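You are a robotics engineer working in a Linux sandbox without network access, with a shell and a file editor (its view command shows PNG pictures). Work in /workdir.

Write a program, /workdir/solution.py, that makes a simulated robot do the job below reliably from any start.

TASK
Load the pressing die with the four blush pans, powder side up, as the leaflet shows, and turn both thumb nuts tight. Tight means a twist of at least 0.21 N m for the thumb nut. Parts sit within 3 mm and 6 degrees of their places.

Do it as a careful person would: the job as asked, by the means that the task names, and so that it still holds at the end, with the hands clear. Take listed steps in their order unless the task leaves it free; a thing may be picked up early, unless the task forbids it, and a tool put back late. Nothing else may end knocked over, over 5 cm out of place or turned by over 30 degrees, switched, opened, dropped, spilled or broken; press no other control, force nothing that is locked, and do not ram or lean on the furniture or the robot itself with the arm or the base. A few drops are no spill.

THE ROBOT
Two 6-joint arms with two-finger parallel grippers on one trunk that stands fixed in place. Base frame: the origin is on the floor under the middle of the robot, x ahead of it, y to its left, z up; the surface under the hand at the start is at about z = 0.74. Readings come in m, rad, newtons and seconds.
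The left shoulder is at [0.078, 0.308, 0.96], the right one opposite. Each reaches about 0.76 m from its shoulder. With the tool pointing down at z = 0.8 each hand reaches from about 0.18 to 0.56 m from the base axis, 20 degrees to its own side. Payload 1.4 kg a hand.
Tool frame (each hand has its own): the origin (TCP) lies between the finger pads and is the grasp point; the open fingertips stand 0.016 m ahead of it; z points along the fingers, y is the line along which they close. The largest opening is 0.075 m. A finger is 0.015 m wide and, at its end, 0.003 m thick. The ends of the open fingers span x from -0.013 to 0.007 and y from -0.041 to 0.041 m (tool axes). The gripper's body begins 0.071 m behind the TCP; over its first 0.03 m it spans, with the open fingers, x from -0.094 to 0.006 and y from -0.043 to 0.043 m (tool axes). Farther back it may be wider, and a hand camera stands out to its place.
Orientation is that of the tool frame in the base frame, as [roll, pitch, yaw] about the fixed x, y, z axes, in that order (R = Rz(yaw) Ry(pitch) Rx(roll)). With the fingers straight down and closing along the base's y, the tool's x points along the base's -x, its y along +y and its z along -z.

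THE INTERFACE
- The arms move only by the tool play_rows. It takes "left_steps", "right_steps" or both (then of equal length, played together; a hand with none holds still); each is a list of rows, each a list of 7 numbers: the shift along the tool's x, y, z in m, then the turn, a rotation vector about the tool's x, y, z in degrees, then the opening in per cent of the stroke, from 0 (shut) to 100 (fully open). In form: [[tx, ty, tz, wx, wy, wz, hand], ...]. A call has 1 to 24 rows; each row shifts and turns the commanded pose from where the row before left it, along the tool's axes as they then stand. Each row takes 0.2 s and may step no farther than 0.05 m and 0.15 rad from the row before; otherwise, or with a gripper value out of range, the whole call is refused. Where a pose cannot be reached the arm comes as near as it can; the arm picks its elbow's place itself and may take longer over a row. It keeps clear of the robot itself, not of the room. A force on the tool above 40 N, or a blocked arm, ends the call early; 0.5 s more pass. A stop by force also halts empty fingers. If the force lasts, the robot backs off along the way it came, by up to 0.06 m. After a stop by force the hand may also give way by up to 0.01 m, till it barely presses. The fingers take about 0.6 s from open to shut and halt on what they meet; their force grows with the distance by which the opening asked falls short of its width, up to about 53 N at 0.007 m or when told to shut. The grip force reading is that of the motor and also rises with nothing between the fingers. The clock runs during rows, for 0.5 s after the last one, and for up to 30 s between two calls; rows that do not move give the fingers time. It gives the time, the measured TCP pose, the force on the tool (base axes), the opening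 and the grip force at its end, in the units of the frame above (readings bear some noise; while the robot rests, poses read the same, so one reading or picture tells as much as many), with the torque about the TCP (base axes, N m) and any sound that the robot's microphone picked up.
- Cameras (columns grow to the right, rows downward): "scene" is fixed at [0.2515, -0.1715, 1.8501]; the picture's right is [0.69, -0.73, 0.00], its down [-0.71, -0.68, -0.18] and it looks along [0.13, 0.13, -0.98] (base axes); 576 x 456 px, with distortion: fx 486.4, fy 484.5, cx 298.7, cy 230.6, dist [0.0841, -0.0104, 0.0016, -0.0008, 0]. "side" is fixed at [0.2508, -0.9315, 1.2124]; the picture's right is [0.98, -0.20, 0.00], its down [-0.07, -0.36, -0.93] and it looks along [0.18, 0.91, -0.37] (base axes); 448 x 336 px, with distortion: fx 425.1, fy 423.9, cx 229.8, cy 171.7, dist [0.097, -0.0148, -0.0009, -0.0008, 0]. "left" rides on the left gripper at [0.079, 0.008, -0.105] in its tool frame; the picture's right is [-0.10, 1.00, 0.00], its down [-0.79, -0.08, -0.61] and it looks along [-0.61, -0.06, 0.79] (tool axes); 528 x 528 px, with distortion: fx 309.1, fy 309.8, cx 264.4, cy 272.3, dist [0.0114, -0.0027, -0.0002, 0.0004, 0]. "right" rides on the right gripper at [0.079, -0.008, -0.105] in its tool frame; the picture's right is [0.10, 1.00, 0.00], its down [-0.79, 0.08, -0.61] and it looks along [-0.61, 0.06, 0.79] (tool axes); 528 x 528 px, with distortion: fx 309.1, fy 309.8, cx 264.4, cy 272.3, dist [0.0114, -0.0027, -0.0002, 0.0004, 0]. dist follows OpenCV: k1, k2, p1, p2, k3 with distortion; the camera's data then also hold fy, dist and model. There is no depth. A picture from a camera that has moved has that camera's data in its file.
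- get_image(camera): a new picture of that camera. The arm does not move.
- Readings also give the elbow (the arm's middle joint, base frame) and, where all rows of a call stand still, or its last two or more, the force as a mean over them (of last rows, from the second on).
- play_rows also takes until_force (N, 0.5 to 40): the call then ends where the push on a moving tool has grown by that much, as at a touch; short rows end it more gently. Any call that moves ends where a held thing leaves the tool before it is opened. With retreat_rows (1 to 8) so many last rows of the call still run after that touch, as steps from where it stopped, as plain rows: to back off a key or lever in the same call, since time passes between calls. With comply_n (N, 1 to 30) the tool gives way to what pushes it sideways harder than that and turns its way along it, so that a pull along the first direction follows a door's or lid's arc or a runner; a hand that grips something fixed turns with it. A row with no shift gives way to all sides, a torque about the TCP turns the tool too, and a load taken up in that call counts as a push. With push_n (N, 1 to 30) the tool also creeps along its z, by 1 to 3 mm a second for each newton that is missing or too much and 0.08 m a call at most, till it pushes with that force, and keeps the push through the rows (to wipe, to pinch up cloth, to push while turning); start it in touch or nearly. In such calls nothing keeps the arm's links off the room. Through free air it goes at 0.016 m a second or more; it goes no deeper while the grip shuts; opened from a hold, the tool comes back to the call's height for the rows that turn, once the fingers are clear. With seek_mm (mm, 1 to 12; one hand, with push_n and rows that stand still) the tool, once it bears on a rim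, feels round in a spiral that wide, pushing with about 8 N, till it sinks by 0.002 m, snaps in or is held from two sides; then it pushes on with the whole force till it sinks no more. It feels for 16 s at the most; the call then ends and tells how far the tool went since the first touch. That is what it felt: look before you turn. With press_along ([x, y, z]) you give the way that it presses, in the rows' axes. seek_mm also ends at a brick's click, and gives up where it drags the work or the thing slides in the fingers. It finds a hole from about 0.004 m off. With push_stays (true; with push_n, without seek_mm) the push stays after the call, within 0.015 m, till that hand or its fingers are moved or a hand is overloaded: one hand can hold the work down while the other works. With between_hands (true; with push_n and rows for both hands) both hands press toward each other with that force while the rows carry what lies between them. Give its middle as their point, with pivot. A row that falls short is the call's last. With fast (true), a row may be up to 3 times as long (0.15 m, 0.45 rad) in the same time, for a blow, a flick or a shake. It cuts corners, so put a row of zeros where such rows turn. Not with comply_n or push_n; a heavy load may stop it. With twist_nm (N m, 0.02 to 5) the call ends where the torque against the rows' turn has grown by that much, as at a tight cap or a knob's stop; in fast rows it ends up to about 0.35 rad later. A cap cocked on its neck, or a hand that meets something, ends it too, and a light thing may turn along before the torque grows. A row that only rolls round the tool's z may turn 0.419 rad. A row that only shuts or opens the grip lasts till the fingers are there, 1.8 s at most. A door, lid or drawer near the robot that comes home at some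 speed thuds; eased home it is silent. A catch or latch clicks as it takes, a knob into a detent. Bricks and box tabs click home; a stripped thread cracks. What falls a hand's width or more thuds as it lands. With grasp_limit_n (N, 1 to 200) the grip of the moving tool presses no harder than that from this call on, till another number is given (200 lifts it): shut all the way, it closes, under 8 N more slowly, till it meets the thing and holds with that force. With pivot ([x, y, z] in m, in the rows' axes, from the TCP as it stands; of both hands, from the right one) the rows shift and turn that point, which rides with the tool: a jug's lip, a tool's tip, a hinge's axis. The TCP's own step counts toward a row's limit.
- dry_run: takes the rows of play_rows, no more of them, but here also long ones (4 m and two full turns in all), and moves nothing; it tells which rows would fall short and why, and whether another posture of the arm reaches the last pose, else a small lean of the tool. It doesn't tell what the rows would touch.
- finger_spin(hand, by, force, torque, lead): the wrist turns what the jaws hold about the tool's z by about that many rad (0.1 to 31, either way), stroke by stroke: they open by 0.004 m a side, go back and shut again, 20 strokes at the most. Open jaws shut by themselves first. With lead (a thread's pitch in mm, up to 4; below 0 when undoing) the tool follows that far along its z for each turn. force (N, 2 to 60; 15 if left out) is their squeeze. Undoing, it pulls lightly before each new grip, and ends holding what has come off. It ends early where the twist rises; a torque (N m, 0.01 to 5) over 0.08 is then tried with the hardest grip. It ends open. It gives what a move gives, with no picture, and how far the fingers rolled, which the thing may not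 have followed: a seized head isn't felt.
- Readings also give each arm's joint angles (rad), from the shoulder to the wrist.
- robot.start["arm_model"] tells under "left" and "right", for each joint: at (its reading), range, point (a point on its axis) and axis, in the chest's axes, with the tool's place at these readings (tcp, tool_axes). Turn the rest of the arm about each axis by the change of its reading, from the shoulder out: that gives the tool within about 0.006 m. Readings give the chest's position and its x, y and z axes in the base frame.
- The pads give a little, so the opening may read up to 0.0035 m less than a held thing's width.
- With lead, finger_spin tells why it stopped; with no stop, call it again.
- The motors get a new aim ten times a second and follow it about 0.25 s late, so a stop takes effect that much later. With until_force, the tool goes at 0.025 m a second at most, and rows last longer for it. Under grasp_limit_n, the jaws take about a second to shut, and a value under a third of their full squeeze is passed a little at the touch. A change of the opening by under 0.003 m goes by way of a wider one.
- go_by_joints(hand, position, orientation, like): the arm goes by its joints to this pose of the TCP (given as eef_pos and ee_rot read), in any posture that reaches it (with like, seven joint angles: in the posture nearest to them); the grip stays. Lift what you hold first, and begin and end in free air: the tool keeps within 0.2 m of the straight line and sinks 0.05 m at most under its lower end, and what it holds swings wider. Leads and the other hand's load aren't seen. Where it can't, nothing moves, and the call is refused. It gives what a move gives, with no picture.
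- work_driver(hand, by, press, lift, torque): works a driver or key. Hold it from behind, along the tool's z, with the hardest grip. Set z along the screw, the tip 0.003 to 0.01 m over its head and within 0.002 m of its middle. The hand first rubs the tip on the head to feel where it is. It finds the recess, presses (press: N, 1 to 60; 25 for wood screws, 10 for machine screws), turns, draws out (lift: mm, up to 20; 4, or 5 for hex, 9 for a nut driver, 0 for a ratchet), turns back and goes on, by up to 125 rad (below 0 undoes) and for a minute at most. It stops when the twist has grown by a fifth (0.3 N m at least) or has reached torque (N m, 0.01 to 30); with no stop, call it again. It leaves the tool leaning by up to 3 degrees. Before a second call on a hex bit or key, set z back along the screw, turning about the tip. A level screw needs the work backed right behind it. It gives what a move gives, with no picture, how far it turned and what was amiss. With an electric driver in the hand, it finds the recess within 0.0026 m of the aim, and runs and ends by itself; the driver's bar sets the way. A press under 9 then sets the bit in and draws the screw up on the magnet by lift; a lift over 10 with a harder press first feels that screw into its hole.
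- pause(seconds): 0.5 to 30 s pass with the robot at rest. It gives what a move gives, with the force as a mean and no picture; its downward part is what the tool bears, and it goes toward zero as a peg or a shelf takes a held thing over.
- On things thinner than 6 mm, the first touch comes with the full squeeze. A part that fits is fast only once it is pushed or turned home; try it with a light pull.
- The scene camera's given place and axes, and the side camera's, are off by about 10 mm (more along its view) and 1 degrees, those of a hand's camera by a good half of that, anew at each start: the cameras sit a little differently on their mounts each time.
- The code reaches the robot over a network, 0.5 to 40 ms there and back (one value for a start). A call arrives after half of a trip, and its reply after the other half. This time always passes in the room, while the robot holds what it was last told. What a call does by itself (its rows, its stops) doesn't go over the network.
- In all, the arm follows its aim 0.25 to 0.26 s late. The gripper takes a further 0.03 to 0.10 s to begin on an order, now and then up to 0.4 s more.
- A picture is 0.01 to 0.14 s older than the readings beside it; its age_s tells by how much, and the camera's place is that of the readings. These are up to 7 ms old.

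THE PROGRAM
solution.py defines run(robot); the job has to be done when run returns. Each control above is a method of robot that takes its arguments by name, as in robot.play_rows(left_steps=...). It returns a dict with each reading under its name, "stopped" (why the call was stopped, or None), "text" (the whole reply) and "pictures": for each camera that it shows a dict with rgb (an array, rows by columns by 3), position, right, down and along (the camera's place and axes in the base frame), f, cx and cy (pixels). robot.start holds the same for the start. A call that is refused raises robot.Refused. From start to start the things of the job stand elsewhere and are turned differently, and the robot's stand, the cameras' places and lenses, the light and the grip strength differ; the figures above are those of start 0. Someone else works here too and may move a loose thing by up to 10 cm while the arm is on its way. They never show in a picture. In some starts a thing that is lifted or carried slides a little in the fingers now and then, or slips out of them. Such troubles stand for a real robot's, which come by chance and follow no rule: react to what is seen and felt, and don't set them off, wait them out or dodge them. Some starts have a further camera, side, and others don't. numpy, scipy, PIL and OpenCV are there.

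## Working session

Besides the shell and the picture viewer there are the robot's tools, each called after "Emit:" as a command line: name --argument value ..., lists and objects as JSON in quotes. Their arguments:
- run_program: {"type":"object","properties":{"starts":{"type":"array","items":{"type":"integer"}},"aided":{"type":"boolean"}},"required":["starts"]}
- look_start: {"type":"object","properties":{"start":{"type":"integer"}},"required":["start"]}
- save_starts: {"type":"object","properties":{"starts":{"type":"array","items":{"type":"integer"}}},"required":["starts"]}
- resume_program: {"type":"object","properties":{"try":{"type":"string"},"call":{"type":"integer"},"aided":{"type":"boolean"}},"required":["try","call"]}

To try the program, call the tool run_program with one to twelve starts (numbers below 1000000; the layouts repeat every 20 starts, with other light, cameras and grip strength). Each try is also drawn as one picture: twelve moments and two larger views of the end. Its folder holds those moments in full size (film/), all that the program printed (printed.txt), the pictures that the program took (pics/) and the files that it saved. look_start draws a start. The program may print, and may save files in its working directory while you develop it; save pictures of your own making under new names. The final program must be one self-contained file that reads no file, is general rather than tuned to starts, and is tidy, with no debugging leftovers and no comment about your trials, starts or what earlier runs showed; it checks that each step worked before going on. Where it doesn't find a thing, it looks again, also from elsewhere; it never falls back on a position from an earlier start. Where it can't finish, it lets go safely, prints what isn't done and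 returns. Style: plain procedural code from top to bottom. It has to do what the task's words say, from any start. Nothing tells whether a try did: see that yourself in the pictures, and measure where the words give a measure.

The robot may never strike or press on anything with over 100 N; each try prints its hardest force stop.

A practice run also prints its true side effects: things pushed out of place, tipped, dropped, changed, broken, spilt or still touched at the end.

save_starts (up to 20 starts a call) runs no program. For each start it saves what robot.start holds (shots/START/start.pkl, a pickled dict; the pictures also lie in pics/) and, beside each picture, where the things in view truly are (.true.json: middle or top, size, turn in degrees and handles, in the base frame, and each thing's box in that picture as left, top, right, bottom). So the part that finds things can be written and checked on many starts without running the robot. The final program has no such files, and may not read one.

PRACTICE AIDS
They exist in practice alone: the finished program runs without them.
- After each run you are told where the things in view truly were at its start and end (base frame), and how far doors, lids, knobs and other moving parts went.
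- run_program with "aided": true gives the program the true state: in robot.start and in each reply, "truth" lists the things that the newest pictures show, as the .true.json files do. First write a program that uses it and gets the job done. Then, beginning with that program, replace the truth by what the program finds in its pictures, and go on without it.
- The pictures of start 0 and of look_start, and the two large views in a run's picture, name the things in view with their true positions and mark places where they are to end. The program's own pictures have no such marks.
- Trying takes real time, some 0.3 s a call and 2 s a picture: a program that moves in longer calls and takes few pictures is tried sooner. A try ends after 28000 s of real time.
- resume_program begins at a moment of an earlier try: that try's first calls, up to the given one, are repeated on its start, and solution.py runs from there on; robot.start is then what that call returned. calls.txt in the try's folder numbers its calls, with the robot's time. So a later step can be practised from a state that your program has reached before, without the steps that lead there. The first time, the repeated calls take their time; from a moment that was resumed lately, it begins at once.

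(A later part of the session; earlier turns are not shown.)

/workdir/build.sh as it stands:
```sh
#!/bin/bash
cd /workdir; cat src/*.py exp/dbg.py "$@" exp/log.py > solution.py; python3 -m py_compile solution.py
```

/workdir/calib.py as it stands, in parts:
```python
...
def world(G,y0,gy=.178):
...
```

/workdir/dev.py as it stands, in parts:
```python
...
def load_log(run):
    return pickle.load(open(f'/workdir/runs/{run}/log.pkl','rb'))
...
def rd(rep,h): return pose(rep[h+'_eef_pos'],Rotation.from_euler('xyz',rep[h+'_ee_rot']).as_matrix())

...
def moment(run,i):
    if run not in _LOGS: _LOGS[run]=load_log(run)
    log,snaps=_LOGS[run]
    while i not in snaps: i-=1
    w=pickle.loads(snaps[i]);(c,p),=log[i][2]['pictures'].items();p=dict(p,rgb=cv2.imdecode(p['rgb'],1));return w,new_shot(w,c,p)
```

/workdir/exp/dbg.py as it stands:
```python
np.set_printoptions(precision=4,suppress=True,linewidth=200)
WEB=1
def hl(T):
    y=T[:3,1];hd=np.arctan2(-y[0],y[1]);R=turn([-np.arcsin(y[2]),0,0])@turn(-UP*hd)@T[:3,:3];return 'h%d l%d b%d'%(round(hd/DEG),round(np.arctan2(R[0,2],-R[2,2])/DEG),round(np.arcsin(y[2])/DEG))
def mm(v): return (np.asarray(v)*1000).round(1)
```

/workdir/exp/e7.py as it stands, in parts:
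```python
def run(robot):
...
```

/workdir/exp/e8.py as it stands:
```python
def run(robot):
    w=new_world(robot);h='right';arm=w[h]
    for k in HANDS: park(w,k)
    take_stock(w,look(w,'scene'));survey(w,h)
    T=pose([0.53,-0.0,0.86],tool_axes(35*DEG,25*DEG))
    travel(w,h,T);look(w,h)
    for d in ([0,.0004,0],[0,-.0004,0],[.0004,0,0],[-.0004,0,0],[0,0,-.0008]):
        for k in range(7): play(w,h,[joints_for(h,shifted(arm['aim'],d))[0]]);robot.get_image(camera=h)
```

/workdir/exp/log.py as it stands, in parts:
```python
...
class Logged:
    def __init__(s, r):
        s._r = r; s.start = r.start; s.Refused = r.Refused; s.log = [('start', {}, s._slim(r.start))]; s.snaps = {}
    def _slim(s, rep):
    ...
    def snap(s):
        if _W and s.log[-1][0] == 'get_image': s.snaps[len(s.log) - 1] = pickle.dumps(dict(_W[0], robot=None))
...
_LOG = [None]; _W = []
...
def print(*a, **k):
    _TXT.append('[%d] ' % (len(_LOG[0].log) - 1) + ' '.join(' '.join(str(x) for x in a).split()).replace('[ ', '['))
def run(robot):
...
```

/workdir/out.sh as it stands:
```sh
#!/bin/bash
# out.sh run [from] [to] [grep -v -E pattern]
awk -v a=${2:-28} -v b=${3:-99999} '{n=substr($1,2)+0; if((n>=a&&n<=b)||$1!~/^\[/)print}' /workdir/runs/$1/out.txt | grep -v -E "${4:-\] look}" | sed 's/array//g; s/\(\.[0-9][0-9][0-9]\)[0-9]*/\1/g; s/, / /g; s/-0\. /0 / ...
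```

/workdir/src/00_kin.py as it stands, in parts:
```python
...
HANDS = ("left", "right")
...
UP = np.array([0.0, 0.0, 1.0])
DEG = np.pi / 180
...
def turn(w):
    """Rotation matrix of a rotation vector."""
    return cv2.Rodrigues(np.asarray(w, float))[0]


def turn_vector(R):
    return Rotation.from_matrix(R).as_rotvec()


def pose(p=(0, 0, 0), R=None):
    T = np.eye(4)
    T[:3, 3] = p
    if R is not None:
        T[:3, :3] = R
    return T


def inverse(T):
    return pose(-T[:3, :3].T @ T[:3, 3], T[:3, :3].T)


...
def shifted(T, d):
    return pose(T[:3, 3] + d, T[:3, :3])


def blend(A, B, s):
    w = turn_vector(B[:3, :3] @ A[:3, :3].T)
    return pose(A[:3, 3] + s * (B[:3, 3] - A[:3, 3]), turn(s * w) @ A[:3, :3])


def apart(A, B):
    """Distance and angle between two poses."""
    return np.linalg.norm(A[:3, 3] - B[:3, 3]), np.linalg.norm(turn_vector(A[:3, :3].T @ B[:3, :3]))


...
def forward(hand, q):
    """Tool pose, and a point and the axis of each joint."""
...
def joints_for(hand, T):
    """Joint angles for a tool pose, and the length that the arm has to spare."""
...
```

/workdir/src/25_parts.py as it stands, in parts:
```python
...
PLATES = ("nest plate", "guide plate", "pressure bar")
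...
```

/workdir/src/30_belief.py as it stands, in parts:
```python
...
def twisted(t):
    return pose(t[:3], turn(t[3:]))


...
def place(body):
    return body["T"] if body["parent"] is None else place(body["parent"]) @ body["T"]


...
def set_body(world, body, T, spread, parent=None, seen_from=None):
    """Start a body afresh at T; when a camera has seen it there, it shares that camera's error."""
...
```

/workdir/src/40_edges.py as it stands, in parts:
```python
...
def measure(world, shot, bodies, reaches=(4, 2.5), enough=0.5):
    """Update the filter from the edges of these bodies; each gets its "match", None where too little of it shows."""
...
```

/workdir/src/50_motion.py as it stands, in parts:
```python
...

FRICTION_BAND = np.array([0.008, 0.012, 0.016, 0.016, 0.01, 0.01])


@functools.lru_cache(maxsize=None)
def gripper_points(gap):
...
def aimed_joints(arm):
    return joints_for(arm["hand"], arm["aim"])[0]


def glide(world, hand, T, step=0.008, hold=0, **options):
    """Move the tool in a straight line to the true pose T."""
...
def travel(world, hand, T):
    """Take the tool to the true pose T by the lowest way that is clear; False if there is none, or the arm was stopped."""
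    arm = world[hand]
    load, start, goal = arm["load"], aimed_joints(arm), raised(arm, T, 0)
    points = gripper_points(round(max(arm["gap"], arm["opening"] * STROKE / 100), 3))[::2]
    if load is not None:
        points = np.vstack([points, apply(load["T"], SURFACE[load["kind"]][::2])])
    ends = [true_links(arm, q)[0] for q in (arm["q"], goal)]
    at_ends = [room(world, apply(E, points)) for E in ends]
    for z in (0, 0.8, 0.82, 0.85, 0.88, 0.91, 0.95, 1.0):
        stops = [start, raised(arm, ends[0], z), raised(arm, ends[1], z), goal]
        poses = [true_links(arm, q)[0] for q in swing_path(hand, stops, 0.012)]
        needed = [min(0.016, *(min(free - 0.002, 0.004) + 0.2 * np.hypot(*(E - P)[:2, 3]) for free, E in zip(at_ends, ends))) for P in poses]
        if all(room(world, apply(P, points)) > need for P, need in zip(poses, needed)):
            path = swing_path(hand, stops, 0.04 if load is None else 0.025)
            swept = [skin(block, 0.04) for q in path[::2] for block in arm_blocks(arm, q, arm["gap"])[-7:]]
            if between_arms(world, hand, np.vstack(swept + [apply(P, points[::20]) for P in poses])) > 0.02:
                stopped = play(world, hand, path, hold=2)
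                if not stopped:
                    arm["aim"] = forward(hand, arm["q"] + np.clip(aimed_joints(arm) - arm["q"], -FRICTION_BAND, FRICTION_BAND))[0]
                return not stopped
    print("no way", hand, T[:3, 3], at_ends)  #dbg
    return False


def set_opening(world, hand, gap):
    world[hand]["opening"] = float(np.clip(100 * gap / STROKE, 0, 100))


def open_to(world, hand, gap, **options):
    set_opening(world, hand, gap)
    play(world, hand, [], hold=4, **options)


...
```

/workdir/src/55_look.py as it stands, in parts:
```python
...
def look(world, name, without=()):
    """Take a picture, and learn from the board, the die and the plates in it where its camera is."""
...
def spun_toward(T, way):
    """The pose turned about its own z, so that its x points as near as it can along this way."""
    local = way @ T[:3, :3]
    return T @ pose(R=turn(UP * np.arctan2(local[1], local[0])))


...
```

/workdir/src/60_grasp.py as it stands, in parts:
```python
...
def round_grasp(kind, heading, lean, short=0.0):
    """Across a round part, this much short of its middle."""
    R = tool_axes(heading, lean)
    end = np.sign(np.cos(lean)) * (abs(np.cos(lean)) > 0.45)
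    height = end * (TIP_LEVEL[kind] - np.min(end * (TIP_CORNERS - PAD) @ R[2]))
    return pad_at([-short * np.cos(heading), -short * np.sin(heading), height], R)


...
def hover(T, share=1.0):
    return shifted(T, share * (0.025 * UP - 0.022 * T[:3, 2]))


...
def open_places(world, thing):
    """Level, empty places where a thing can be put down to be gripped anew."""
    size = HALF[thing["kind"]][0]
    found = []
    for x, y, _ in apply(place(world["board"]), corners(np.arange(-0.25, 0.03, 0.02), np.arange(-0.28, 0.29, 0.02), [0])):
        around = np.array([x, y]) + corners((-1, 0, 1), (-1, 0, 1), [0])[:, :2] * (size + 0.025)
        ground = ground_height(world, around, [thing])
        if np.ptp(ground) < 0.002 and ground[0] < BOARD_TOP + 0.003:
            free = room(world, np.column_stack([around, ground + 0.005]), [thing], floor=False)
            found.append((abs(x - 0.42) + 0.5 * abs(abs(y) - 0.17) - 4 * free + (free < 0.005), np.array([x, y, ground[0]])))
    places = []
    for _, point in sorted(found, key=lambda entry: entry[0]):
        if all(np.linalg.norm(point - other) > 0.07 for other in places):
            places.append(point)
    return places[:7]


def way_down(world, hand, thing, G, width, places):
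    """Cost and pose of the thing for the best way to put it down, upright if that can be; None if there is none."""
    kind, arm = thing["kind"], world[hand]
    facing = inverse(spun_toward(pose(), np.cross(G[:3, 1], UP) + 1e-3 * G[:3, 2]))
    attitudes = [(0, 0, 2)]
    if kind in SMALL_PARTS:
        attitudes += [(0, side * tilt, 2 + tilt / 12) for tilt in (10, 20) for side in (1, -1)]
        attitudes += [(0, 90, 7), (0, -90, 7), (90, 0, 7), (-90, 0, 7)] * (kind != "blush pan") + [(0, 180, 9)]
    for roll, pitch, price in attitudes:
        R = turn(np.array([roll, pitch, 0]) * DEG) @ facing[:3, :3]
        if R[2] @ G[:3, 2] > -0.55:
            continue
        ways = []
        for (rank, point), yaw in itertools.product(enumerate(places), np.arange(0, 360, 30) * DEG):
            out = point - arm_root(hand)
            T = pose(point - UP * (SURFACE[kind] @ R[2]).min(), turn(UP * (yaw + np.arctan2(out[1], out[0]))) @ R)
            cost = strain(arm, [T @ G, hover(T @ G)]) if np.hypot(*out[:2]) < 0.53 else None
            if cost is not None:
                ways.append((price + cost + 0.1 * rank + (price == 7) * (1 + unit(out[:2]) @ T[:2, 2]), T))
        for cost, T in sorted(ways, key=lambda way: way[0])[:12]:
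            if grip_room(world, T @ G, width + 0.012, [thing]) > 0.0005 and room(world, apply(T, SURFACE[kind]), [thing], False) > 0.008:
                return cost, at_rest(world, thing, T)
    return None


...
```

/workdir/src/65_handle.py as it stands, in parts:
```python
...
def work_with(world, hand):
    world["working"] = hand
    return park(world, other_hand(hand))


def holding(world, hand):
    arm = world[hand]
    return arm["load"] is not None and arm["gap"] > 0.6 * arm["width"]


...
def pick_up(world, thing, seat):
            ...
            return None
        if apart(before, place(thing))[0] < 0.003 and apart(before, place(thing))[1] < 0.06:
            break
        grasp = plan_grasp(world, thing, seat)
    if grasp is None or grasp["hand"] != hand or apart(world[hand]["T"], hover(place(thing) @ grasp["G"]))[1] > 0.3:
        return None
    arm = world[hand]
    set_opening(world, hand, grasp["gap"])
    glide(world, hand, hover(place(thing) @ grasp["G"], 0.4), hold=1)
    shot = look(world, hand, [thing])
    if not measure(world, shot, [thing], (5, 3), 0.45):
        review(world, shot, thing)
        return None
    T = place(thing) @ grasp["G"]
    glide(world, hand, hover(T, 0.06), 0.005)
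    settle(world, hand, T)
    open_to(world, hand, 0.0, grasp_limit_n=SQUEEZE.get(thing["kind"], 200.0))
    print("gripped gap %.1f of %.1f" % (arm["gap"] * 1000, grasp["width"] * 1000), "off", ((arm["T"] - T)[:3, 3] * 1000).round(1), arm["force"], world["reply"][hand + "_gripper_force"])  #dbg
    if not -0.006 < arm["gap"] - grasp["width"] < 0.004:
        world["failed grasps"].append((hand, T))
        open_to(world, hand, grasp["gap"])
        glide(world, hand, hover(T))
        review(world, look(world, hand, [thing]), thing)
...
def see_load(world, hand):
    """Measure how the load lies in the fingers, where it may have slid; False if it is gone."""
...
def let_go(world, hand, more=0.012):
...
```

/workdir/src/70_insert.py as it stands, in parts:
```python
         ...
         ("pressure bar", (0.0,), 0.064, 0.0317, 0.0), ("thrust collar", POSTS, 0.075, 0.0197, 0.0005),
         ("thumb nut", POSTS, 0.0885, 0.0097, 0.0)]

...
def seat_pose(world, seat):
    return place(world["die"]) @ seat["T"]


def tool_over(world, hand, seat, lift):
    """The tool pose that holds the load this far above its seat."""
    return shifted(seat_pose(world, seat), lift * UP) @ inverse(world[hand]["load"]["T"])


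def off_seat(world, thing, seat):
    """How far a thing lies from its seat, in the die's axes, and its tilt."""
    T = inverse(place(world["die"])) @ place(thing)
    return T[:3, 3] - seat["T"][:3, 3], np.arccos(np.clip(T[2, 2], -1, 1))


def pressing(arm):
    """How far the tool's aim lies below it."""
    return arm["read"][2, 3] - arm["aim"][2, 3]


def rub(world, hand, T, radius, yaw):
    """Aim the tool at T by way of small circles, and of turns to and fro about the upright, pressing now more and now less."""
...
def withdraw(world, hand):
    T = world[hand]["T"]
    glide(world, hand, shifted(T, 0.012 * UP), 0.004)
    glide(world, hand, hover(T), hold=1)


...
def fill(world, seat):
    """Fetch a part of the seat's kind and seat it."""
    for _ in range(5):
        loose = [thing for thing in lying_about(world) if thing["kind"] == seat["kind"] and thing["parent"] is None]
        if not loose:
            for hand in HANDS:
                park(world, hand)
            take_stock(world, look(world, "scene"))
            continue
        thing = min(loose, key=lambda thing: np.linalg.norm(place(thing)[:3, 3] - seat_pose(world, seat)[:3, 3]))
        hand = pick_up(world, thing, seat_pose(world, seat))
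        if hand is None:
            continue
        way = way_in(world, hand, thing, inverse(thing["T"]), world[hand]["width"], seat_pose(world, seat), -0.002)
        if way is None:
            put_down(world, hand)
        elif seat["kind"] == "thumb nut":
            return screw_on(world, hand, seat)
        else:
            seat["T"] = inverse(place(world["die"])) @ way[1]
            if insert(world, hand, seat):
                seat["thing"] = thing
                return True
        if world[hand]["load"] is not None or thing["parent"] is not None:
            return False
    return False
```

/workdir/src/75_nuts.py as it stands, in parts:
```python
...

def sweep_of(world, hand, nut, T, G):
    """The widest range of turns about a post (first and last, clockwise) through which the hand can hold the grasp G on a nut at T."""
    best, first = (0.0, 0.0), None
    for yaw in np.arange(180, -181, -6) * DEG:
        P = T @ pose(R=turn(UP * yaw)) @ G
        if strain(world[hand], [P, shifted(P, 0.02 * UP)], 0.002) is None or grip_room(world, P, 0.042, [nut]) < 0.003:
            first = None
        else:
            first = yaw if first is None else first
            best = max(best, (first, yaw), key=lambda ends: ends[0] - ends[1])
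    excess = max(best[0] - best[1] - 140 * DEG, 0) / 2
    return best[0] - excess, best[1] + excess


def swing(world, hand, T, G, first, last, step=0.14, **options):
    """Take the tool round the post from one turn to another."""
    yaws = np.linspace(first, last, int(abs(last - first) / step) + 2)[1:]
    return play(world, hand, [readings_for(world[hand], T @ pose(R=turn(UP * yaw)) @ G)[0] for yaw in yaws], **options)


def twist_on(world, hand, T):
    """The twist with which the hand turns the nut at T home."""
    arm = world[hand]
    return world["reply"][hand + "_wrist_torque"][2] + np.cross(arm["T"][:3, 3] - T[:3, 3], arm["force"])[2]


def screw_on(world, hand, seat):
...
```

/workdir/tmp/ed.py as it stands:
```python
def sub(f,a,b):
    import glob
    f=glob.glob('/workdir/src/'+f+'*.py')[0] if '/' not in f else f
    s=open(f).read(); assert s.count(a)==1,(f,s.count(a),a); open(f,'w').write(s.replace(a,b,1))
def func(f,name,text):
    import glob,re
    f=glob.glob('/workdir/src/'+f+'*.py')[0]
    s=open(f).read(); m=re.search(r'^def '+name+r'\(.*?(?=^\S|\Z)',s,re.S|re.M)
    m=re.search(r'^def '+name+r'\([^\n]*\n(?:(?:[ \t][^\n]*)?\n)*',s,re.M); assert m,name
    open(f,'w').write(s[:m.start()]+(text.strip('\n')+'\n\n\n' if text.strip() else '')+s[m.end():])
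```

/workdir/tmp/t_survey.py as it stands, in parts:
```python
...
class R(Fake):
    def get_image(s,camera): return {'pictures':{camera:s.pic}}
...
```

```bash
cd /workdir && n=$(grep -m1 'pick pressure' runs/016_start10/out.txt | tr -d '[]' | cut -d' ' -f1); ./out.sh 016_start10 ${n:-28} 9999 '\] look|load off [01]|review' | cut -c1-110
```

```text
[301] seated? brass punch .7 .823
[301] pick pressure bar left [.652 .085 .765] h-90 l24 b21 cost 6.3
[315] gripped gap 31.4 of 32.3 off [-.7 .2 -.3] [-.12 -.13 2.39] 53.2
[318] load off 3.1 share .91 .950 [-5.2 .4 3.1 -36.8 11 17.5] gap 31.4
[322] low 0 0 [-2.2 1.2 33.1] bias [0 0] lag [-2.2 .6 -2.3] [0 0 -1]
[324] low 0 1 [1.6 .8 31.5] bias [1.3 -.7] lag [.3 .8 .6] [-2 1 2]
[326] low 0 2 [4.3 -2.4 31.9] bias [.4 -1.2] lag [3.3 -1.5 2 ] [-1 2 1]
[327] low 0 3 [.4 -1.1 27.5] bias [-2.2 .2] lag [2.7 -1.2 -2.4] [1 0 -3]
[328] low 0 4 [.3 -.7 25.2] bias [-2.3 .5] lag [2.7 -1.2 -.5] [2 -1 -2]
[329] low 0 5 [.4 -.9 20.3] bias [-2.4 .8] lag [2.9 -1.6 -.1] [1 -1 0]
[330] low 0 6 [.5 -1 15 ] bias [-2.6 1 ] lag [3.1 -2 -.5] [2 0 -1]
[331] low 0 7 [.6 -.8 10.2] bias [-2.7 1.3] lag [3.4 -2.1 0 ] [0 -1 0]
[333] low 0 8 [-.2 -1.7 6.7] bias [-2.9 1.6] lag [3.6 -2 .7] [1 -1 -1]
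[334] low 0 9 [.5 -1 3.4] bias [-2.8 2.6] lag [3.3 -3.5 -1.6] [2 -2 -2]
[336] low 0 10 [-.1 -1.9 1.1] bias [-3 2.9] lag [3.6 -3.5 1 ] [1 -1 1]
[340] seated? pressure bar .5 .773
[340] pick thrust collar left [.41 .166 .757] h-29 l18 b0 cost 1.6
[348] gripped gap 17.5 of 20.0 off [.4 .2 -.3] [-.21 .36 .47] 53.1
[351] load off 2.3 share .75 .749 [-.9 .2 -.5 .7 -8.5 -1.4] gap 17.5
[355] low 0 0 [1.7 -2.5 23.6] bias [0 0] lag [1.9 -2.3 .9] [0 -1 0]
[357] low 0 1 [2.2 -1.5 21.3] bias [-1 1.5] lag [3.1 -2.7 5.1] [-3 0 5]
[359] low 0 2 [2.3 -1.3 21.4] bias [-2.4 2.4] lag [4.5 -3.5 5.5] [-3 0 5]
[361] low 0 3 [2.3 -1.2 21.4] bias [-3 3] lag [5.1 -4.5 5.8] [-1 -1 6]
[363] low 0 4 [2.6 -.2 21.2] bias [-3 3] lag [5.3 -3.7 5.5] [-2 0 6]
[365] low 1 0 [-1.3 1 22 ] bias [-3 3] lag [2.3 -2.5 .3] [-1 0 0]
[366] low 1 1 [-1.4 .9 17.2] bias [-2.2 2.4] lag [.9 -1.4 1.5] [-3 0 0]
[367] low 1 2 [-1.1 .1 14.5] bias [-1.8 2.1] lag [.7 -1.9 1.3] [-1 0 1]
[368] low 1 3 [-1.1 0 8.6] bias [-1.5 2.1] lag [.4 -2 1.1] [0 0 0]
[369] low 1 4 [-.9 .4 3 ] bias [-1.2 2.1] lag [.4 -1.6 1.5] [0 -1 1]
[370] low 1 5 [-.8 -.3 .4] bias [-.9 2 ] lag [.2 -2.2 1.5] [0 1 2]
[374] seated? thrust collar .3 .795
[374] pick thrust collar left [.332 .214 .745] h-15 l12 b0 cost 2.4
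[382] gripped gap 18.2 of 20.0 off [.1 .3 -.3] [.38 -.07 .43] 53.2
[387] put down [.361 .166 .745 ] [0 0 1] h-24 l12 b1
[394] pick thrust collar left [.361 .167 .745] h-30 l12 b0 cost 2.4
[403] gripped gap 17.5 of 20.0 off [-.5 0 -.4] [.27 -.13 -.05] 52.7
[408] put down [.361 .167 .745 ] [0 0 1] h-24 l12 b0
[414] pick thrust collar left [.363 .167 .745] h-30 l12 b0 cost 2.4
[422] gripped gap 17.8 of 20.0 off [-.5 .2 -.4] [.04 .08 .12] 53.1
[427] put down [.361 .167 .745 ] [0 0 1] h-24 l12 b0
[433] pick thrust collar left [.362 .167 .745] h-30 l12 b0 cost 2.4
[441] gripped gap 18.2 of 20.0 off [-.4 -.6 .2] [.15 .01 -.03] 53.3
[446] put down [.361 .167 .745 ] [0 0 1] h-24 l12 b1
[452] pick thrust collar left [.363 .165 .745] h-30 l12 b0 cost 2.4
[461] gripped gap 18.5 of 20.0 off [.8 -.1 0 ] [-.39 .3 .2 ] 53.1
[466] put down [.361 .167 .745 ] [0 0 1] h-24 l12 b0
[473] FAILED thrust collar
```

```bash
cd /workdir && export OMP_NUM_THREADS=1 && cat > tmp/t_band.py <<'E'
exec(open('/workdir/dev.py').read())
log,snaps=load_log(sys.argv[1]);h=sys.argv[2]
aim=rd(log[0][2],h);L=[];T=set()
for i,(n,k,rep) in enumerate(log):
    if n=='play_rows' and h+'_steps' in k:
        for r in k[h+'_steps']: aim=aim@twisted(np.r_[r[:3],np.array(r[3:6])*DEG])
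        R=rd(rep,h);L.append([i,*(joints_for(h,aim)[0]-joints_for(h,R)[0])*1000,*((aim-R)[:3,3]*1000)])
        for l in rep['text'].split('\n'):
            if not l.startswith(('left_','right_','chest','clock')) and 'joints allow' not in l: print(i,l[:150])
L=np.array(L)
for c in np.array_split(L,12): print(int(c[0,0]),np.median(c[:,1:],0).round(1),c[:,1:].std(0).round(1))
E
python3 tmp/t_band.py 016_start10 left;python3 tmp/t_band.py 016_start10 right | tail -6
```

```text
1 [ 0.1 -1.3  1.3 -1.3 -0.1 -1.   0.2  0.1  0. ] [2.  3.8 6.5 5.4 3.2 3.4 0.4 0.9 0.8]
49 [ 0.9  2.7 -2.3 -2.4  1.   0.2  0.5 -0.7 -0.7] [1.4 3.  3.6 4.8 3.1 2.2 0.4 0.5 1.2]
78 [ 0.8  2.4 -0.8 -3.1  1.8  0.9  0.  -0.7 -0.9] [1.8 3.9 5.1 4.6 3.4 2.1 0.7 0.6 1.3]
154 [  0.5  -5.8   7.1 -10.8   1.8   0.8   1.4  -0.3   1.8] [0.9 4.9 6.8 7.1 3.2 2.1 1.1 0.4 1.7]
186 [  0.4 -10.9  18.4 -14.3   1.7   0.2  -0.1   0.1   1.3] [1.2 4.4 7.6 6.7 2.7 2.6 0.7 0.6 1.3]
218 [  0.3 -10.9  19.  -14.1   1.3   0.7  -0.9   0.6   0.9] [1.8 4.9 8.1 6.9 2.8 3.3 0.9 0.7 1.1]
246 [ -0.5 -12.5  21.3 -16.2   0.4   1.1  -1.4   1.   -0.9] [ 1.6  5.4 10.9 10.9  3.3  3.1  2.   1.   2.5]
329 [ -1.2 -10.6  20.9  -9.2   0.9  -1.5  -2.5   1.8  -0.5] [1.1 4.3 6.3 5.  5.  3.2 0.9 1.  1.8]
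362 [ -1.6  -9.1  20.7 -16.6   3.6  -0.8  -2.1   1.6  -0.7] [0.9 4.7 5.3 5.7 3.8 2.8 1.2 0.7 1.2]
390 [-1.1 -9.1 17.2 -9.9  0.4 -0.9 -2.5  1.7 -0.1] [1.3 3.9 3.  3.7 3.4 3.4 0.4 0.3 0.7]
419 [ 0.  -9.2 15.8 -8.4  5.4  2.4 -2.3  1.8 -0.6] [1.7 3.1 2.9 4.4 2.9 2.6 0.4 0.4 0.7]
447 [ -3.   -9.3  17.4 -11.6   3.4  -0.2  -1.8   2.6  -0.2] [1.6 3.1 3.1 5.7 2.8 2.7 0.3 0.4 0.9]
129 [ 2.4  4.3 -3.9 -0.   2.3  1.   0.9  1.2 -0.1] [1.1 2.1 2.  3.3 2.3 0.9 0.4 0.4 0.6]
259 [  1.   -0.   -5.3 -13.6   1.3   0.4   4.    1.3   3.3] [ 1.8  3.   2.7 10.2  3.6  1.9  1.8  0.8  1.9]
269 [ -2.    1.1  -3.1 -10.6  -6.6  -3.2   2.4   1.3   1.5] [ 0.9  1.3  5.6 11.8  2.4  1.4  1.2  0.7  0.8]
277 [ 0.7  3.5 -5.7 -1.  -0.8  2.6  1.1  0.9 -0.3] [0.6 1.5 3.6 3.3 0.5 3.1 0.6 0.3 0.7]
286 [  2.    1.4 -10.4  -6.9   1.    1.    3.8   1.6   3.6] [0.8 2.  2.2 6.2 6.1 1.8 1.6 0.5 2. ]
296 [ 2.7  1.2 -4.7  3.6 -1.5  0.1  1.8  1.3  2.2] [1.9 1.3 3.4 8.3 7.9 2.1 1.  0.7 0.8]
```

```bash
cd /workdir && python3 - <<'E'
exec(open('tmp/ed.py').read())
sub('50','''FRICTION_BAND = np.array([0.008, 0.012, 0.016, 0.016, 0.01, 0.01])


''','')
sub('50','''                if not stopped:
                    arm["aim"] = forward(hand, arm["q"] + np.clip(aimed_joints(arm) - arm["q"], -FRICTION_BAND, FRICTION_BAND))[0]
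''','''                allow_for_lag(arm)
''')
func('50','correct','''
def allow_for_lag(arm, share=0.5):
    """In free air, what the tool lacks to its aim is sag and friction; the next moves make up for a share of it."""
    arm["aim"] = blend(arm["aim"], arm["read"], share)


def float_to(world, hand, T, step=0.008):
    """Glide to a pose in free air and come to rest there."""
    glide(world, hand, T, step, hold=1)
    allow_for_lag(world[hand])
''')
func('50','settle','''
def settle(world, hand, T, within=0.0008, tries=3):
    for _ in range(tries):
        if apart(world[hand]["T"], T)[0] < within or apart(world[hand]["aim"], world[hand]["read"])[0] > 0.005:
            break
        allow_for_lag(world[hand], 0.7)
        glide(world, hand, T, 0.001)
''')
sub('65','glide(world, hand, hover(place(thing) @ grasp["G"], 0.4), hold=1)','float_to(world, hand, hover(place(thing) @ grasp["G"], 0.4))')
sub('65','glide(world, hand, hover(T, 0.06), 0.005)','glide(world, hand, T, 0.005)')
sub('65','glide(world, hand, hover(T), hold=1)','float_to(world, hand, hover(T))')
sub('70','glide(world, hand, hover(T), hold=1)','float_to(world, hand, hover(T))')
func('70','lower','''
def line_up(world, hand, seat):
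    """Hold the load just over the rim that guides it; False if it is lost."""
    for _ in range(4):
        float_to(world, hand, tool_over(world, hand, seat, seat["entry"] + 0.004), 0.003)
        if not see_load(world, hand):
            return False
        print(" line", mm(off_seat(world, world[hand]["load"], seat)[0]))  #dbg
        if np.hypot(*off_seat(world, world[hand]["load"], seat)[0][:2]) < 0.001:
            break
    return True


def lower(world, hand, seat):
    """Lower the load onto its seat, rubbing it in where it bears on a rim; False if it won't go."""
    arm, entry = world[hand], seat["entry"]
    for attempt in range(8):
        if not line_up(world, hand, seat):
            return False
        height, stuck = entry, 0
        for _ in range(30):
            depth = 0.003 if stuck else 0.004 if height > entry - 0.005 else 0.007
            T = tool_over(world, hand, seat, max(min(height, entry + 0.001) - depth, seat["release"] - 0.0015))
            if stuck:
                rub(world, hand, T, 0.001 + 0.001 * stuck, 0.008 * stuck * (seat["kind"] in PLATES))
            else:
                glide(world, hand, T, 0.002)
            stuck = stuck + 1 if pressing(arm) > 0.0022 else 0
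            if (stuck or not holding(world, hand)) and not see_load(world, hand):
                return False
            *aside, height = off_seat(world, arm["load"], seat)[0]
            print(" low", attempt, stuck, mm([*aside, height]), "lag", mm((arm["read"] - arm["aim"])[:3, 3]), arm["force"].round())  #dbg
            if height < seat["release"] + (0.002 if stuck else 0.0007):
                return True
            if stuck > 3 or stuck and height > entry - 0.002 and np.hypot(*aside) > 0.0015 + 0.0005 * attempt:
                break
    return False
''')
sub('60','''abs(x - 0.42) + 0.5 * abs(abs(y) - 0.17) - 4 * free''','''np.hypot(x - 0.36, y) - 3 * free''')
sub('60','attitudes = [(0, 0, 2)]','attitudes = [(0, 0, 3)]')
sub('60','2 + tilt / 12','3 + tilt / 12')
sub('60','price + cost + 0.1 * rank','price + cost + 0.2 * rank')
sub('70','thing = min(loose, key=lambda thing: np.linalg.norm(place(thing)[:3, 3] - seat_pose(world, seat)[:3, 3]))','thing = max(loose, key=lambda thing: place(thing)[1, 3])')
open('resume.sh','w').write('''#!/bin/bash
# resume.sh RUN CALL [extra exp file]
cd /workdir; python3 - $1 $2 <<'P'
import pickle,sys,base64,zlib
log,snaps=pickle.load(open(f'runs/{sys.argv[1]}/log.pkl','rb'));off=log[0][1].get('offset',0)
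open('tmp/snap.py','w').write("import pickle,zlib,base64\\nOFFSET=%s\\nSNAP=%r\\n"%(sys.argv[2],base64.b64encode(zlib.compress(snaps[int(sys.argv[2])-off]))))
P
./build.sh tmp/snap.py ${3:-exp/resume.py}
''')
open('exp/resume.py','w').write('''def run(robot):
    w=pickle.loads(zlib.decompress(base64.b64decode(SNAP)));w['robot']=robot;_W.append(w)
    for seat in w['seats']:
        if seat['thing'] is None and not fill(w,seat): print('FAILED',seat['kind']);return
        if seat['kind']=='thumb nut': break
    print('done')
''')
E
chmod +x resume.sh; ./resume.sh 016_start10 374
```

```text
(no output)
```

Emit:
resume_program --try "016_start10" --call 374

```text
start 10: the program ran to its end; ended at 822 s after 136 calls; force stops 0; side effects: none; picture: runs/017_start10/film.png
truly, at the start (base frame, m): nest plate middle [0.55, 0.352, 0.763], turned 0.0 degrees; guide plate middle [0.55, 0.268, 0.767], turned 0.0 degrees; pressure bar middle [0.65, 0.09, 0.766], turned -90.0 degrees; blush pan middle [0.259, -0.087, 0.745], turned -70.0 degrees; brass punch middle [0.594, -0.138, 0.765], turned 125.0 degrees; blush pan middle [0.316, 0.029, 0.745], turned 90.0 degrees; brass punch middle [0.417, -0.094, 0.765], turned 24.0 degrees; blush pan middle [0.446, -0.21, 0.757], turned -165.0 degrees; brass punch middle [0.652, -0.26, 0.753], turned -45.0 degrees; blush pan middle [0.528, -0.178, 0.757], turned -15.0 degrees; brass punch middle [0.471, -0.072, 0.765], turned 11.0 degrees; thrust collar middle [0.408, 0.169, 0.757], turned -140.0 degrees; thrust collar middle [0.33, 0.216, 0.745], turned -1.0 degrees; thumb nut middle [0.533, -0.091, 0.76], turned 92.0 degrees; thumb nut middle [0.411, 0.002, 0.76], turned 12.0 degrees; pink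 face cloth middle [0.256, -0.615, 0.761], its own corners [[0.233, -0.526, 0.743], [0.288, -0.619, 0.743], [0.258, -0.723, 0.743], [0.162, -0.572, 0.743]], 33% lying open
truly, at the end (base frame, m): nest plate middle [0.545, 0.091, 0.777], turned -90.0 degrees; guide plate middle [0.545, 0.091, 0.787], turned 90.0 degrees; pressure bar middle [0.545, 0.09, 0.823], turned -90.0 degrees; blush pan middle [0.545, 0.028, 0.779], turned -72.0 degrees; brass punch middle [0.545, 0.07, 0.797], turned 144.0 degrees; blush pan middle [0.545, 0.153, 0.779], turned 80.0 degrees; brass punch middle [0.545, 0.111, 0.797], turned 34.0 degrees; blush pan middle [0.545, 0.069, 0.779], turned -144.0 degrees; brass punch middle [0.545, 0.028, 0.797], turned -45.0 degrees; blush pan middle [0.545, 0.111, 0.779], turned 15.0 degrees; brass punch middle [0.545, 0.154, 0.797], turned 60.0 degrees; thrust collar middle [0.545, 0.189, 0.825], turned -132.0 degrees; thrust collar middle [0.705, 0.06, 0.752], turned 75.0 degrees; thumb nut middle [0.533, -0.091, 0.76], turned 92.0 degrees; thumb nut middle [0.545, 0.188, 0.839], turned 177.0 degrees; die base middle [0.545, 0.09, 0.797], turned -90.0 degrees
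[136] done cpu 8
```

```bash
cd /workdir && ./out.sh 017_start10 0 9999 '\] look|load off [01]|review' | cut -c1-130; head -3 runs/017_start10/calls.txt; tail -1 runs/017_start10/calls.txt
```

```text
[0] pick thrust collar left [.332 .214 .745] h-15 l30 b0 cost 2.5
[7] gripped gap 18.2 of 20.0 off [.7 0 -.2] [-.02 .19 .25] 53.0
[14] line [-1.1 1.4 22.7]
[16] line [.2 -1.2 24.9]
[18] line [-.2 -.9 23.8]
[19] low 0 0 [-.5 .7 13.8] lag [-.6 .6 -1.9] [-2 1 -1]
[20] low 0 0 [-.7 -.2 6.7] lag [-.7 -.3 -.1] [1 0 0]
[21] low 0 0 [-.1 -.3 .3] lag [-.1 -.3 .6] [-3 1 0]
[25] seated? thrust collar 1.1 .816
[25] pick thumb nut left [.412 -.001 .761] h-46 l18 b0 cost .9
[32] gripped gap 28.1 of 29.4 off [.9 -.6 0 ] [.49 -.1 1.29] 53.0
[35] sweep 55.0 -85.0 h0 l18 b0
[40] line [-1.6 -.4 12.3]
[42] line [1.3 -.6 15.1]
[44] line [-.1 .3 12.9]
[45] low 0 0 [-.3 -.3 7.9] lag [-.2 -.4 2.2] [-1 0 3]
[47] stroke 0 twist .01 [-3.44 .54 1.02] gap 28.1 [2.9 17.3]
[48] [.2 .4 7.6]
[51] nut .779 [.1 -.2 7.1] .001
[53] stroke 1 twist -.01 [-2.28 .59 1.92] gap 28.7 [2.3 7.6]
[56] nut .801 [.1 -.2 6.7] .003
[58] stroke 2 twist .01 [.06 -.22 2.47] gap 29.4 [2.4 7.4]
[61] nut .759 [.2 -.3 6.2] .001
[63] stroke 3 twist .06 [-2.2 -.04 -.26] gap 29.4 [1.2 7.5]
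[66] nut .766 [.1 -.2 5.7] .001
[68] stroke 4 twist -.02 [1.49 -.65 1.12] gap 29.4 [1.3 6.2]
[71] nut .788 [.1 -.3 5.2] .000
[73] stroke 5 twist .02 [1.29 -.37 1.21] gap 29.0 [1.7 5.2]
[76] nut .798 [.2 -.3 4.8] .001
[78] stroke 6 twist .06 [-1.68 .11 .29] gap 28.7 [1.1 5.9]
[81] nut .769 [.1 -.3 4.3] .001
[83] stroke 7 twist .03 [-2.17 .5 .09] gap 27.7 [1.4 12 ]
[86] nut .760 [.1 -.3 3.8] .003
[88] stroke 8 twist -.00 [-1.29 -.16 -.03] gap 27.4 [1.7 7.1]
[91] nut .727 [.2 -.3 3.3] .002
[93] stroke 9 twist -.04 [.88 -.26 1.11] gap 27.4 [2 9.1]
[96] nut .707 [.1 -.3 2.8] .003
[98] stroke 10 twist .02 [-.17 -.41 .65] gap 27.4 [1.8 10.1]
[101] nut .751 [.2 -.4 2.3] .004
[103] stroke 11 twist -.04 [-2.67 .19 .07] gap 27.7 [2.1 13.5]
[106] nut .795 [.1 -.4 1.9] .003
[108] stroke 12 twist -.02 [-1.56 .52 .15] gap 27.7 [2.4 13 ]
[111] nut .810 [.2 -.5 1.5] .003
[113] stroke 13 twist .02 [.57 -.06 .93] gap 27.7 [1.1 9 ]
[116] nut .784 [.1 -.3 1 ] .000
[118] stroke 14 twist .04 [-2.39 .27 -.15] gap 28.1 [2.5 10.7]
[121] nut .793 [.2 -.4 .5] .005
[123] stroke 15 twist -.00 [-1.84 -.43 -.2 ] gap 28.4 [1.7 5.5]
[126] nut .764 [.2 -.5 .1] .002
[128] stroke 16 twist .05 [-2.42 .16 -.28] gap 28.7 [1.8 13.6]
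[131] nut .803 [.1 -.4 -.4] .004
[133] stopped stopped in row 18 left hand: the torque grew by the amount asked; the commanded pose is now the me
[133] stroke 17 twist -.01 [2.5 -.6 2 ] gap 27.7 [0 0]
[136] done
1 3.8 s play_rows
2 6.8 s play_rows
3 6.8 s get_image
510 821.8 s play_rows
```

```bash
cd /workdir && grep stopped runs/017_start10/out.txt; python3 - <<'E'
import pickle
log,sn=pickle.load(open('runs/017_start10/log.pkl','rb'));print(log[133][2]['stopped']);log[0][1]['offset']=374;pickle.dump((log,sn),open('runs/017_start10/log.pkl','wb'))
exec(open('tmp/ed.py').read())
sub('/workdir/exp/log.py',"('start', {}, s._slim","('start', {'offset': globals().get('OFFSET', 0)}, s._slim")
sub('/workdir/exp/log.py',"(len(_LOG[0].log) - 1)","(len(_LOG[0].log) - 1 + globals().get('OFFSET', 0))")
sub('/workdir/dev.py',"    while i not in snaps","    i-=log[0][1].get('offset',0)\n    while i not in snaps")
func('75','screw_on','''
def post_frame(world, seat, lift):
    return pose(seat_pose(world, seat)[:3, 3] + lift * UP)


def see_nut(world, hand, nut, seat):
    """Measure how far above its seat the nut is; False if the picture doesn't show it square on its post."""
    set_body(world, nut, post_frame(world, seat, seat["lift"]), [0.0002, 0.0002, 0.001, 0.003, 0.003, 0], world["die"])
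    shot = look(world, hand)
    seen = measure(world, shot, [nut], (6, 4, 2.5), 0.45)
    seat["lift"] = off_seat(world, nut, seat)[0][2]
    print(" nut", nut["match"], mm(off_seat(world, nut, seat)[0]))  #dbg
    return seen


def start_nut(world, hand, seat):
    """Set the held nut on its post and give it its first turn."""
    nut = world[hand]["load"]
    spin = inverse(spun_toward(pose(), np.cross(nut["T"][1, :3], UP)))
    first, last = sweep_of(world, hand, nut, post_frame(world, seat, 0.005), spin @ inverse(nut["T"]))
    seat["T"][:3, :3] = place(world["die"])[:3, :3].T @ turn(UP * first) @ spin[:3, :3]
    if not travel(world, hand, tool_over(world, hand, seat, seat["entry"] + 0.014)) or not see_load(world, hand) or not lower(world, hand, seat):
        return False
    seat["lift"] = off_seat(world, nut, seat)[0][2]
    swing(world, hand, post_frame(world, seat, seat["lift"] - 0.002), spin @ inverse(nut["T"]), first, last, twist_nm=0.25)
    let_go(world, hand)
    withdraw(world, hand)
    return see_nut(world, hand, nut, seat)


def straddle(world, seat):
    """Bring the open fingers of the hand that can turn it best round a nut; gives the hand, its grasp and its sweep, or None."""
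    T, options = post_frame(world, seat, seat["lift"]), []
    for hand, lean in itertools.product(HANDS, np.arange(12, 49, 6) * DEG):
        G = round_grasp("thumb nut", 0.0, lean)
        first, last = sweep_of(world, hand, seat["thing"], T, G)
        options.append((first - last - lean + 0.3 * (hand == world["working"]), hand, G, first, last))
    _, hand, G, first, last = max(options, key=lambda option: option[0])
    print("straddle", hand, hl(G), first / DEG, last / DEG)  #dbg
    P = T @ pose(R=turn(UP * first)) @ G
    set_opening(world, hand, NUT_GAP)
    if first - last < 0.3 or not work_with(world, hand) or not travel(world, hand, hover(P)):
        return None
    look(world, hand)
    float_to(world, hand, post_frame(world, seat, seat["lift"]) @ pose(R=turn(UP * first)) @ G)
    return hand, G, first, last


def run_down(world, seat, goal):
    """Turn a nut, with a light grip, till it is this far above its seat or meets resistance."""
    hold = straddle(world, seat)
    if hold is None:
        return False
    hand, G, first, last = hold
    for _ in range(60):
        if not see_nut(world, hand, seat["thing"], seat) or seat["lift"] < goal + 0.0001:
            break
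        T, end = post_frame(world, seat, seat["lift"]), max(last, first - 2 * np.pi * (seat["lift"] - goal) / PITCH)
        open_to(world, hand, 0.0, grasp_limit_n=15.0)
        stopped = swing(world, hand, shifted(T, -0.001 * UP), G, first, end, twist_nm=0.25)
        open_to(world, hand, NUT_GAP)
        if stopped:
            break
        swing(world, hand, T, G, end, first, hold=1)
        allow_for_lag(world[hand])
    withdraw(world, hand)
    return seat["lift"] < goal + 0.001


def tighten(world, seat):
    hand, G, first, last = straddle(world, seat)
    arm = world[hand]
    for _ in range(4):
        see_nut(world, hand, seat["thing"], seat)
        T = post_frame(world, seat, seat["lift"])
        open_to(world, hand, 0.0, grasp_limit_n=200.0)
        R0 = arm["read"][:3, :3]
        for yaw in np.arange(first, last, -0.1):
            swing(world, hand, T, G, yaw, yaw - 0.1, hold=1)
            tw = twist_on(world, hand, T)
            print("t %.0f %.1f %.2f" % ((yaw - 0.1 - first) / DEG, turn_vector(arm["read"][:3, :3] @ R0.T)[2] / DEG, tw))
            if abs(tw) > 0.5:
                break
        open_to(world, hand, NUT_GAP)
        if abs(tw) > 0.5:
            break
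        swing(world, hand, T, G, yaw - 0.1, first, hold=1)
    withdraw(world, hand)
    see_nut(world, hand, seat["thing"], seat)
''')
sub('75','''def sweep_of''','''PITCH, NUT_GAP = 0.00125, 0.041


def sweep_of''')
sub('75','P, 0.042,','P, NUT_GAP,')
sub('70','''            return screw_on(world, hand, seat)
''','''            if start_nut(world, hand, seat):
                seat["thing"] = thing
                return True
''')
sub('70','0.0885, 0.0097, 0.0)','0.0885, 0.0102, 0.0072)')
open('exp/r1.py','w').write('''def run(robot):
    w=pickle.loads(zlib.decompress(base64.b64decode(SNAP)));w['robot']=robot;_W.append(w)
    A,B=w['seats'][-2:];A['thing']=[t for t in w['things'] if t['kind']=='thumb nut' and t['parent'] is not None][0];A['lift']=.0005;B.update(entry=.0102,release=.0072)
    withdraw(w,'left')
    print(fill(w,B) and run_down(w,B,.0003))
    tighten(w,A);tighten(w,B);tighten(w,A)
    print([t for t in robot.get_image(camera=w['working'])['truth'] if 'nut' in t['name']])
''')
E
./resume.sh 017_start10 495 exp/r1.py
```

```text
[133] stopped stopped in row 18 (left hand): the torque grew by the amount asked; the commanded pose is now the me
stopped in row 18 (left hand): the torque grew by the amount asked; the commanded pose is now the measured one
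```

Emit:
resume_program --try "017_start10" --call 495 --aided true

```text
start 10: the program ran to its end; ended at 1068 s after 238 calls; force stops 0; side effects: none; picture: runs/018_start10/film.png
truly, at the start (base frame, m): nest plate middle [0.55, 0.352, 0.763], turned 0.0 degrees; guide plate middle [0.55, 0.268, 0.767], turned 0.0 degrees; pressure bar middle [0.65, 0.09, 0.766], turned -90.0 degrees; blush pan middle [0.259, -0.087, 0.745], turned -70.0 degrees; brass punch middle [0.594, -0.138, 0.765], turned 125.0 degrees; blush pan middle [0.316, 0.029, 0.745], turned 90.0 degrees; brass punch middle [0.417, -0.094, 0.765], turned 24.0 degrees; blush pan middle [0.446, -0.21, 0.757], turned -165.0 degrees; brass punch middle [0.652, -0.26, 0.753], turned -45.0 degrees; blush pan middle [0.528, -0.178, 0.757], turned -15.0 degrees; brass punch middle [0.471, -0.072, 0.765], turned 11.0 degrees; thrust collar middle [0.408, 0.169, 0.757], turned -140.0 degrees; thrust collar middle [0.33, 0.216, 0.745], turned -1.0 degrees; thumb nut middle [0.533, -0.091, 0.76], turned 92.0 degrees; thumb nut middle [0.411, 0.002, 0.76], turned 12.0 degrees; pink face cloth middle [0.256, -0.615, 0.761], its own corners [[0.233, -0.526, 0.743], [0.288, -0.619, 0.743], [0.258, -0.723, 0.743], [0.162, -0.572, 0.743]], 33% lying open
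truly, at the end (base frame, m): nest plate middle [0.545, 0.09, 0.777], turned -90.0 degrees; guide plate middle [0.545, 0.09, 0.787], turned 90.0 degrees; pressure bar middle [0.545, 0.091, 0.818], turned -90.0 degrees; brass punch middle [0.545, 0.07, 0.797], turned 144.0 degrees; brass punch middle [0.545, 0.111, 0.797], turned 34.0 degrees; brass punch middle [0.545, 0.027, 0.797], turned -45.0 degrees; brass punch middle [0.545, 0.154, 0.797], turned 59.0 degrees; thrust collar middle [0.545, 0.189, 0.826], turned -132.0 degrees; thrust collar middle [0.545, -0.007, 0.832], turned 100.0 degrees; thumb nut middle [0.545, -0.008, 0.845], turned -171.0 degrees; thumb nut middle [0.545, 0.188, 0.84], turned -92.0 degrees; die base middle [0.545, 0.09, 0.797], turned -90.0 degrees; die work board middle [0.55, 0.09, 0.75], turned -90.0 degrees; pink face cloth middle [0.256, -0.615, 0.761], its own corners [[0.233, -0.526, 0.743], [0.288, -0.619, 0.743], [0.258, -0.723, 0.743], [0.162, -0.572, 0.743]], 33% lying open; die leaflet middle [0.81, 0.09, 0.873], turned -90.0 degrees; white guest towel middle [0.446, -0.6, 0.757], its own corners [[0.535, -0.56, 0.744], [0.522, -0.622, 0.743], [0.323, -0.648, 0.743], [0.358, -0.465, 0.743]], 43% lying open
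[733] [{'name': 'thumb nut', 'centre': [0.545, -0.008, 0.845], 'size': [0.03, 0.03, 0.017], 'yaw': -171.0, 'tilt': 0, 'foot_top_z': [0.837, 0.854]}, {'name': 'thumb nut', 'centre': [0.545, 0.188, 0.84], 'size': [0.03, 0.03, 0.017], 'yaw': -92.0, 'tilt': 0, 'foot_top_z': [0.831, 0.848]}] cpu 9
```

```bash
cd /workdir && ./out.sh 018_start10 0 9999 '\] look|load off [01]|review' | sed 's/^\[[0-9]*\] \(t\|nut\) /\1/' | tr '\n' '|' | cut -c1-5000
```

```text
[497] stopped stopped in row 4 left hand: the held thing left the tool; the commanded pose is now the measured o|[497] pick thumb nut right [.533 -.095 .761] h30 l24 b0 cost 2.1|[507] gripped gap 27.7 of 29.4 off [-.2 -.9 -1 ] [-.67 -.41 .16] 52.9|[510] load off 2.5 share .88 .878 [-.9 -.1 -.8 -1.8 .6 1.8] gap 27.7|[514] line [-.7 -1.5 15.2]|[516] line [-.3 -2.1 14.2]|[518] line [.6 .2 15.2]|[520] low 0 1 [-.2 -.3 10.2] lag [-.5 -.5 3.1] [1 -1 5]|[521] low 0 0 [-.2 -1.3 8.6] lag [-.1 -1.3 1.3] [1 -1 2]|[523] low 0 1 [-.1 -1.7 8.2] lag [-.2 -1.1 2.5] [1 -1 5]|nut.933 [0 -.1 7.4]|[528] straddle right h0 l42 b0 96.0 -29.999|nut.970 [0 0 6.9]|nut.283 [0 0 6.9]|[539] False|[539] straddle left h0 l12 b0 55.0 -84.999|nut.802 [0 0 .9]|t-6 -5.7 -.01|t-11 -11.2 .00|t-17 -16.8 .02|t-23 -22.4 .04|t-29 -28.3 .01|t-34 -34.2 .02|t-40 -39.9 .03|t-46 -45.7 .01|t-52 -51.2 .01|t-57 -57.0 .03|t-63 -62.6 .02|t-69 -68.3 -.01|t-74 -74.3 .06|t-80 -80.0 .02|t-86 -85.8 .04|t-92 -91.6 .03|t-97 -97.3 .00|t-103 -102.7 .07|t-109 -108.8 .03|t-115 -114.4 .03|t-120 -120.2 .03|t-126 -125.8 .05|t-132 -131.7 .06|t-138 -137.3 .07|t-143 -143.2 -.02|nut.777 [-.1 0 .5]|t-6 -5.1 -.03|t-11 -11.0 -.03|t-17 -16.6 .09|t-23 -22.3 -.02|t-29 -28.1 .04|t-34 -33.9 -.00|t-40 -39.1 -.01|t-46 -44.9 -.06|t-52 -51.0 .01|t-57 -56.7 -.01|t-63 -62.3 .05|t-69 -68.0 .02|t-74 -73.5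 .02|t-80 -79.6 -.01|t-86 -84.9 .05|t-92 -90.7 .03|t-97 -96.8 .00|t-103 -102.3 .04|t-109 -108.1 .04|t-115 -113.8 .06|t-120 -119.6 .01|t-126 -124.9 .08|t-132 -131.0 .03|t-138 -136.5 .07|t-143 -142.4 .11|nut.795 [0 0 -.1]|t-6 -4.2 .28|t-11 -9.1 .29|t-17 -15.2 .28|t-23 -20.2 .35|t-29 -25.7 .47|t-34 -30.9 .47|t-40 -36.4 .53|nut.801 [0 0 -.4]|[615] straddle left h0 l48 b0 24.0 -96.0|nut.862 [0 -.1 6.4]|t-6 -5.9 .06|t-11 -11.6 .03|t-17 -17.3 .10|t-23 -23.2 .00|t-29 -28.6 .11|t-34 -34.0 .03|t-40 -40.1 .03|t-46 -45.9 .05|t-52 -51.5 .05|t-57 -57.2 .06|t-63 -63.2 .08|t-69 -68.7 .03|t-74 -74.5 -.01|t-80 -80.4 .00|t-86 -86.1 .03|t-92 -92.0 .04|t-97 -97.8 .03|t-103 -103.6 .06|t-109 -109.4 .10|t-115 -115.0 .02|t-120 -121.3 -.01|nut.859 [0 .1 6 ]|t-6 -5.1 .05|t-11 -10.4 .04|t-17 -15.6 .08|t-23 -21.3 .09|t-29 -27.2 .07|t-34 -32.8 .04|t-40 -39.2 .06|t-46 -44.8 .05|t-52 -50.6 .07|t-57 -56.1 .09|t-63 -62.1 .07|t-69 -67.7 .04|t-74 -73.1 .09|t-80 -79.4 .05|t-86 -85.3 .07|t-92 -91.0 .05|t-97 -96.7 .06|t-103 -102.8 .07|t-109 -108.7 .04|t-115 -114.4 .05|t-120 -120.6 .08|nut.855 [0 .1 5.6]|t-6 -5.4 .07|t-11 -10.6 .05|t-17 -16.1 .04|t-23 -21.7 .04|t-29 -27.4 .07|t-34 -33.4 .11|t-40 -39.0 .01|t-46 -44.9 .13|t-52 -50.4 .05|t-57 -56.0 .08|t-63 -61.9 .07|t-69 -67.4 .09|t-74 -73.8 .07|t-80 -79.4 .09|t-86 -85.1 .04|t-92 -91.1 .06|t-97 -96.9 .04|t-103 -102.6 .11|t-109 -108.6 .04|t-115 -114.0 .07|t-120 -119.8 .09|nut.855 [0 .1 5.1]|t-6 -5.0 .04|t-11 -10.4 .14|t-17 -16.2 .14|t-23 -21.7 .08|t-29 -27.2 .04|t-34 -32.7 .07|t-40 -38.7 .04|t-46 -44.4 .05|t-52 -50.5 .10|t-57 -56.3 .06|t-63 -62.2 .06|t-69 -67.7 .08|t-74 -73.5 .06|t-80 -79.4 .12|t-86 -85.1 .04|t-92 -90.6 .06|t-97 -96.6 .03|t-103 -102.7 .04|t-109 -108.3 .07|t-115 -114.3 .05|t-120 -120.4 .08|nut.759 [-.1 .1 4.8]|[721] straddle left h0 l12 b0 55.0 -84.999|nut.781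 [.1 0 -.2]|t-6 -2.8 .49|t-11 -6.8 .81|nut.865 [0 0 -.3]|[733] [{'name': 'thumb nut' 'centre': [.545 -.008 .845] 'size': [.03 .03 .017] 'yaw': -171.0 'tilt': 0 'foot_top_z': [.837 .854]} {'name': 'thumb nut' 'centre': [.545 .188 .84] 'size': [.03 .03 .017] 'yaw': -92.0 'tilt': 0 'foot_top_z': [.831 .848]}]|
```

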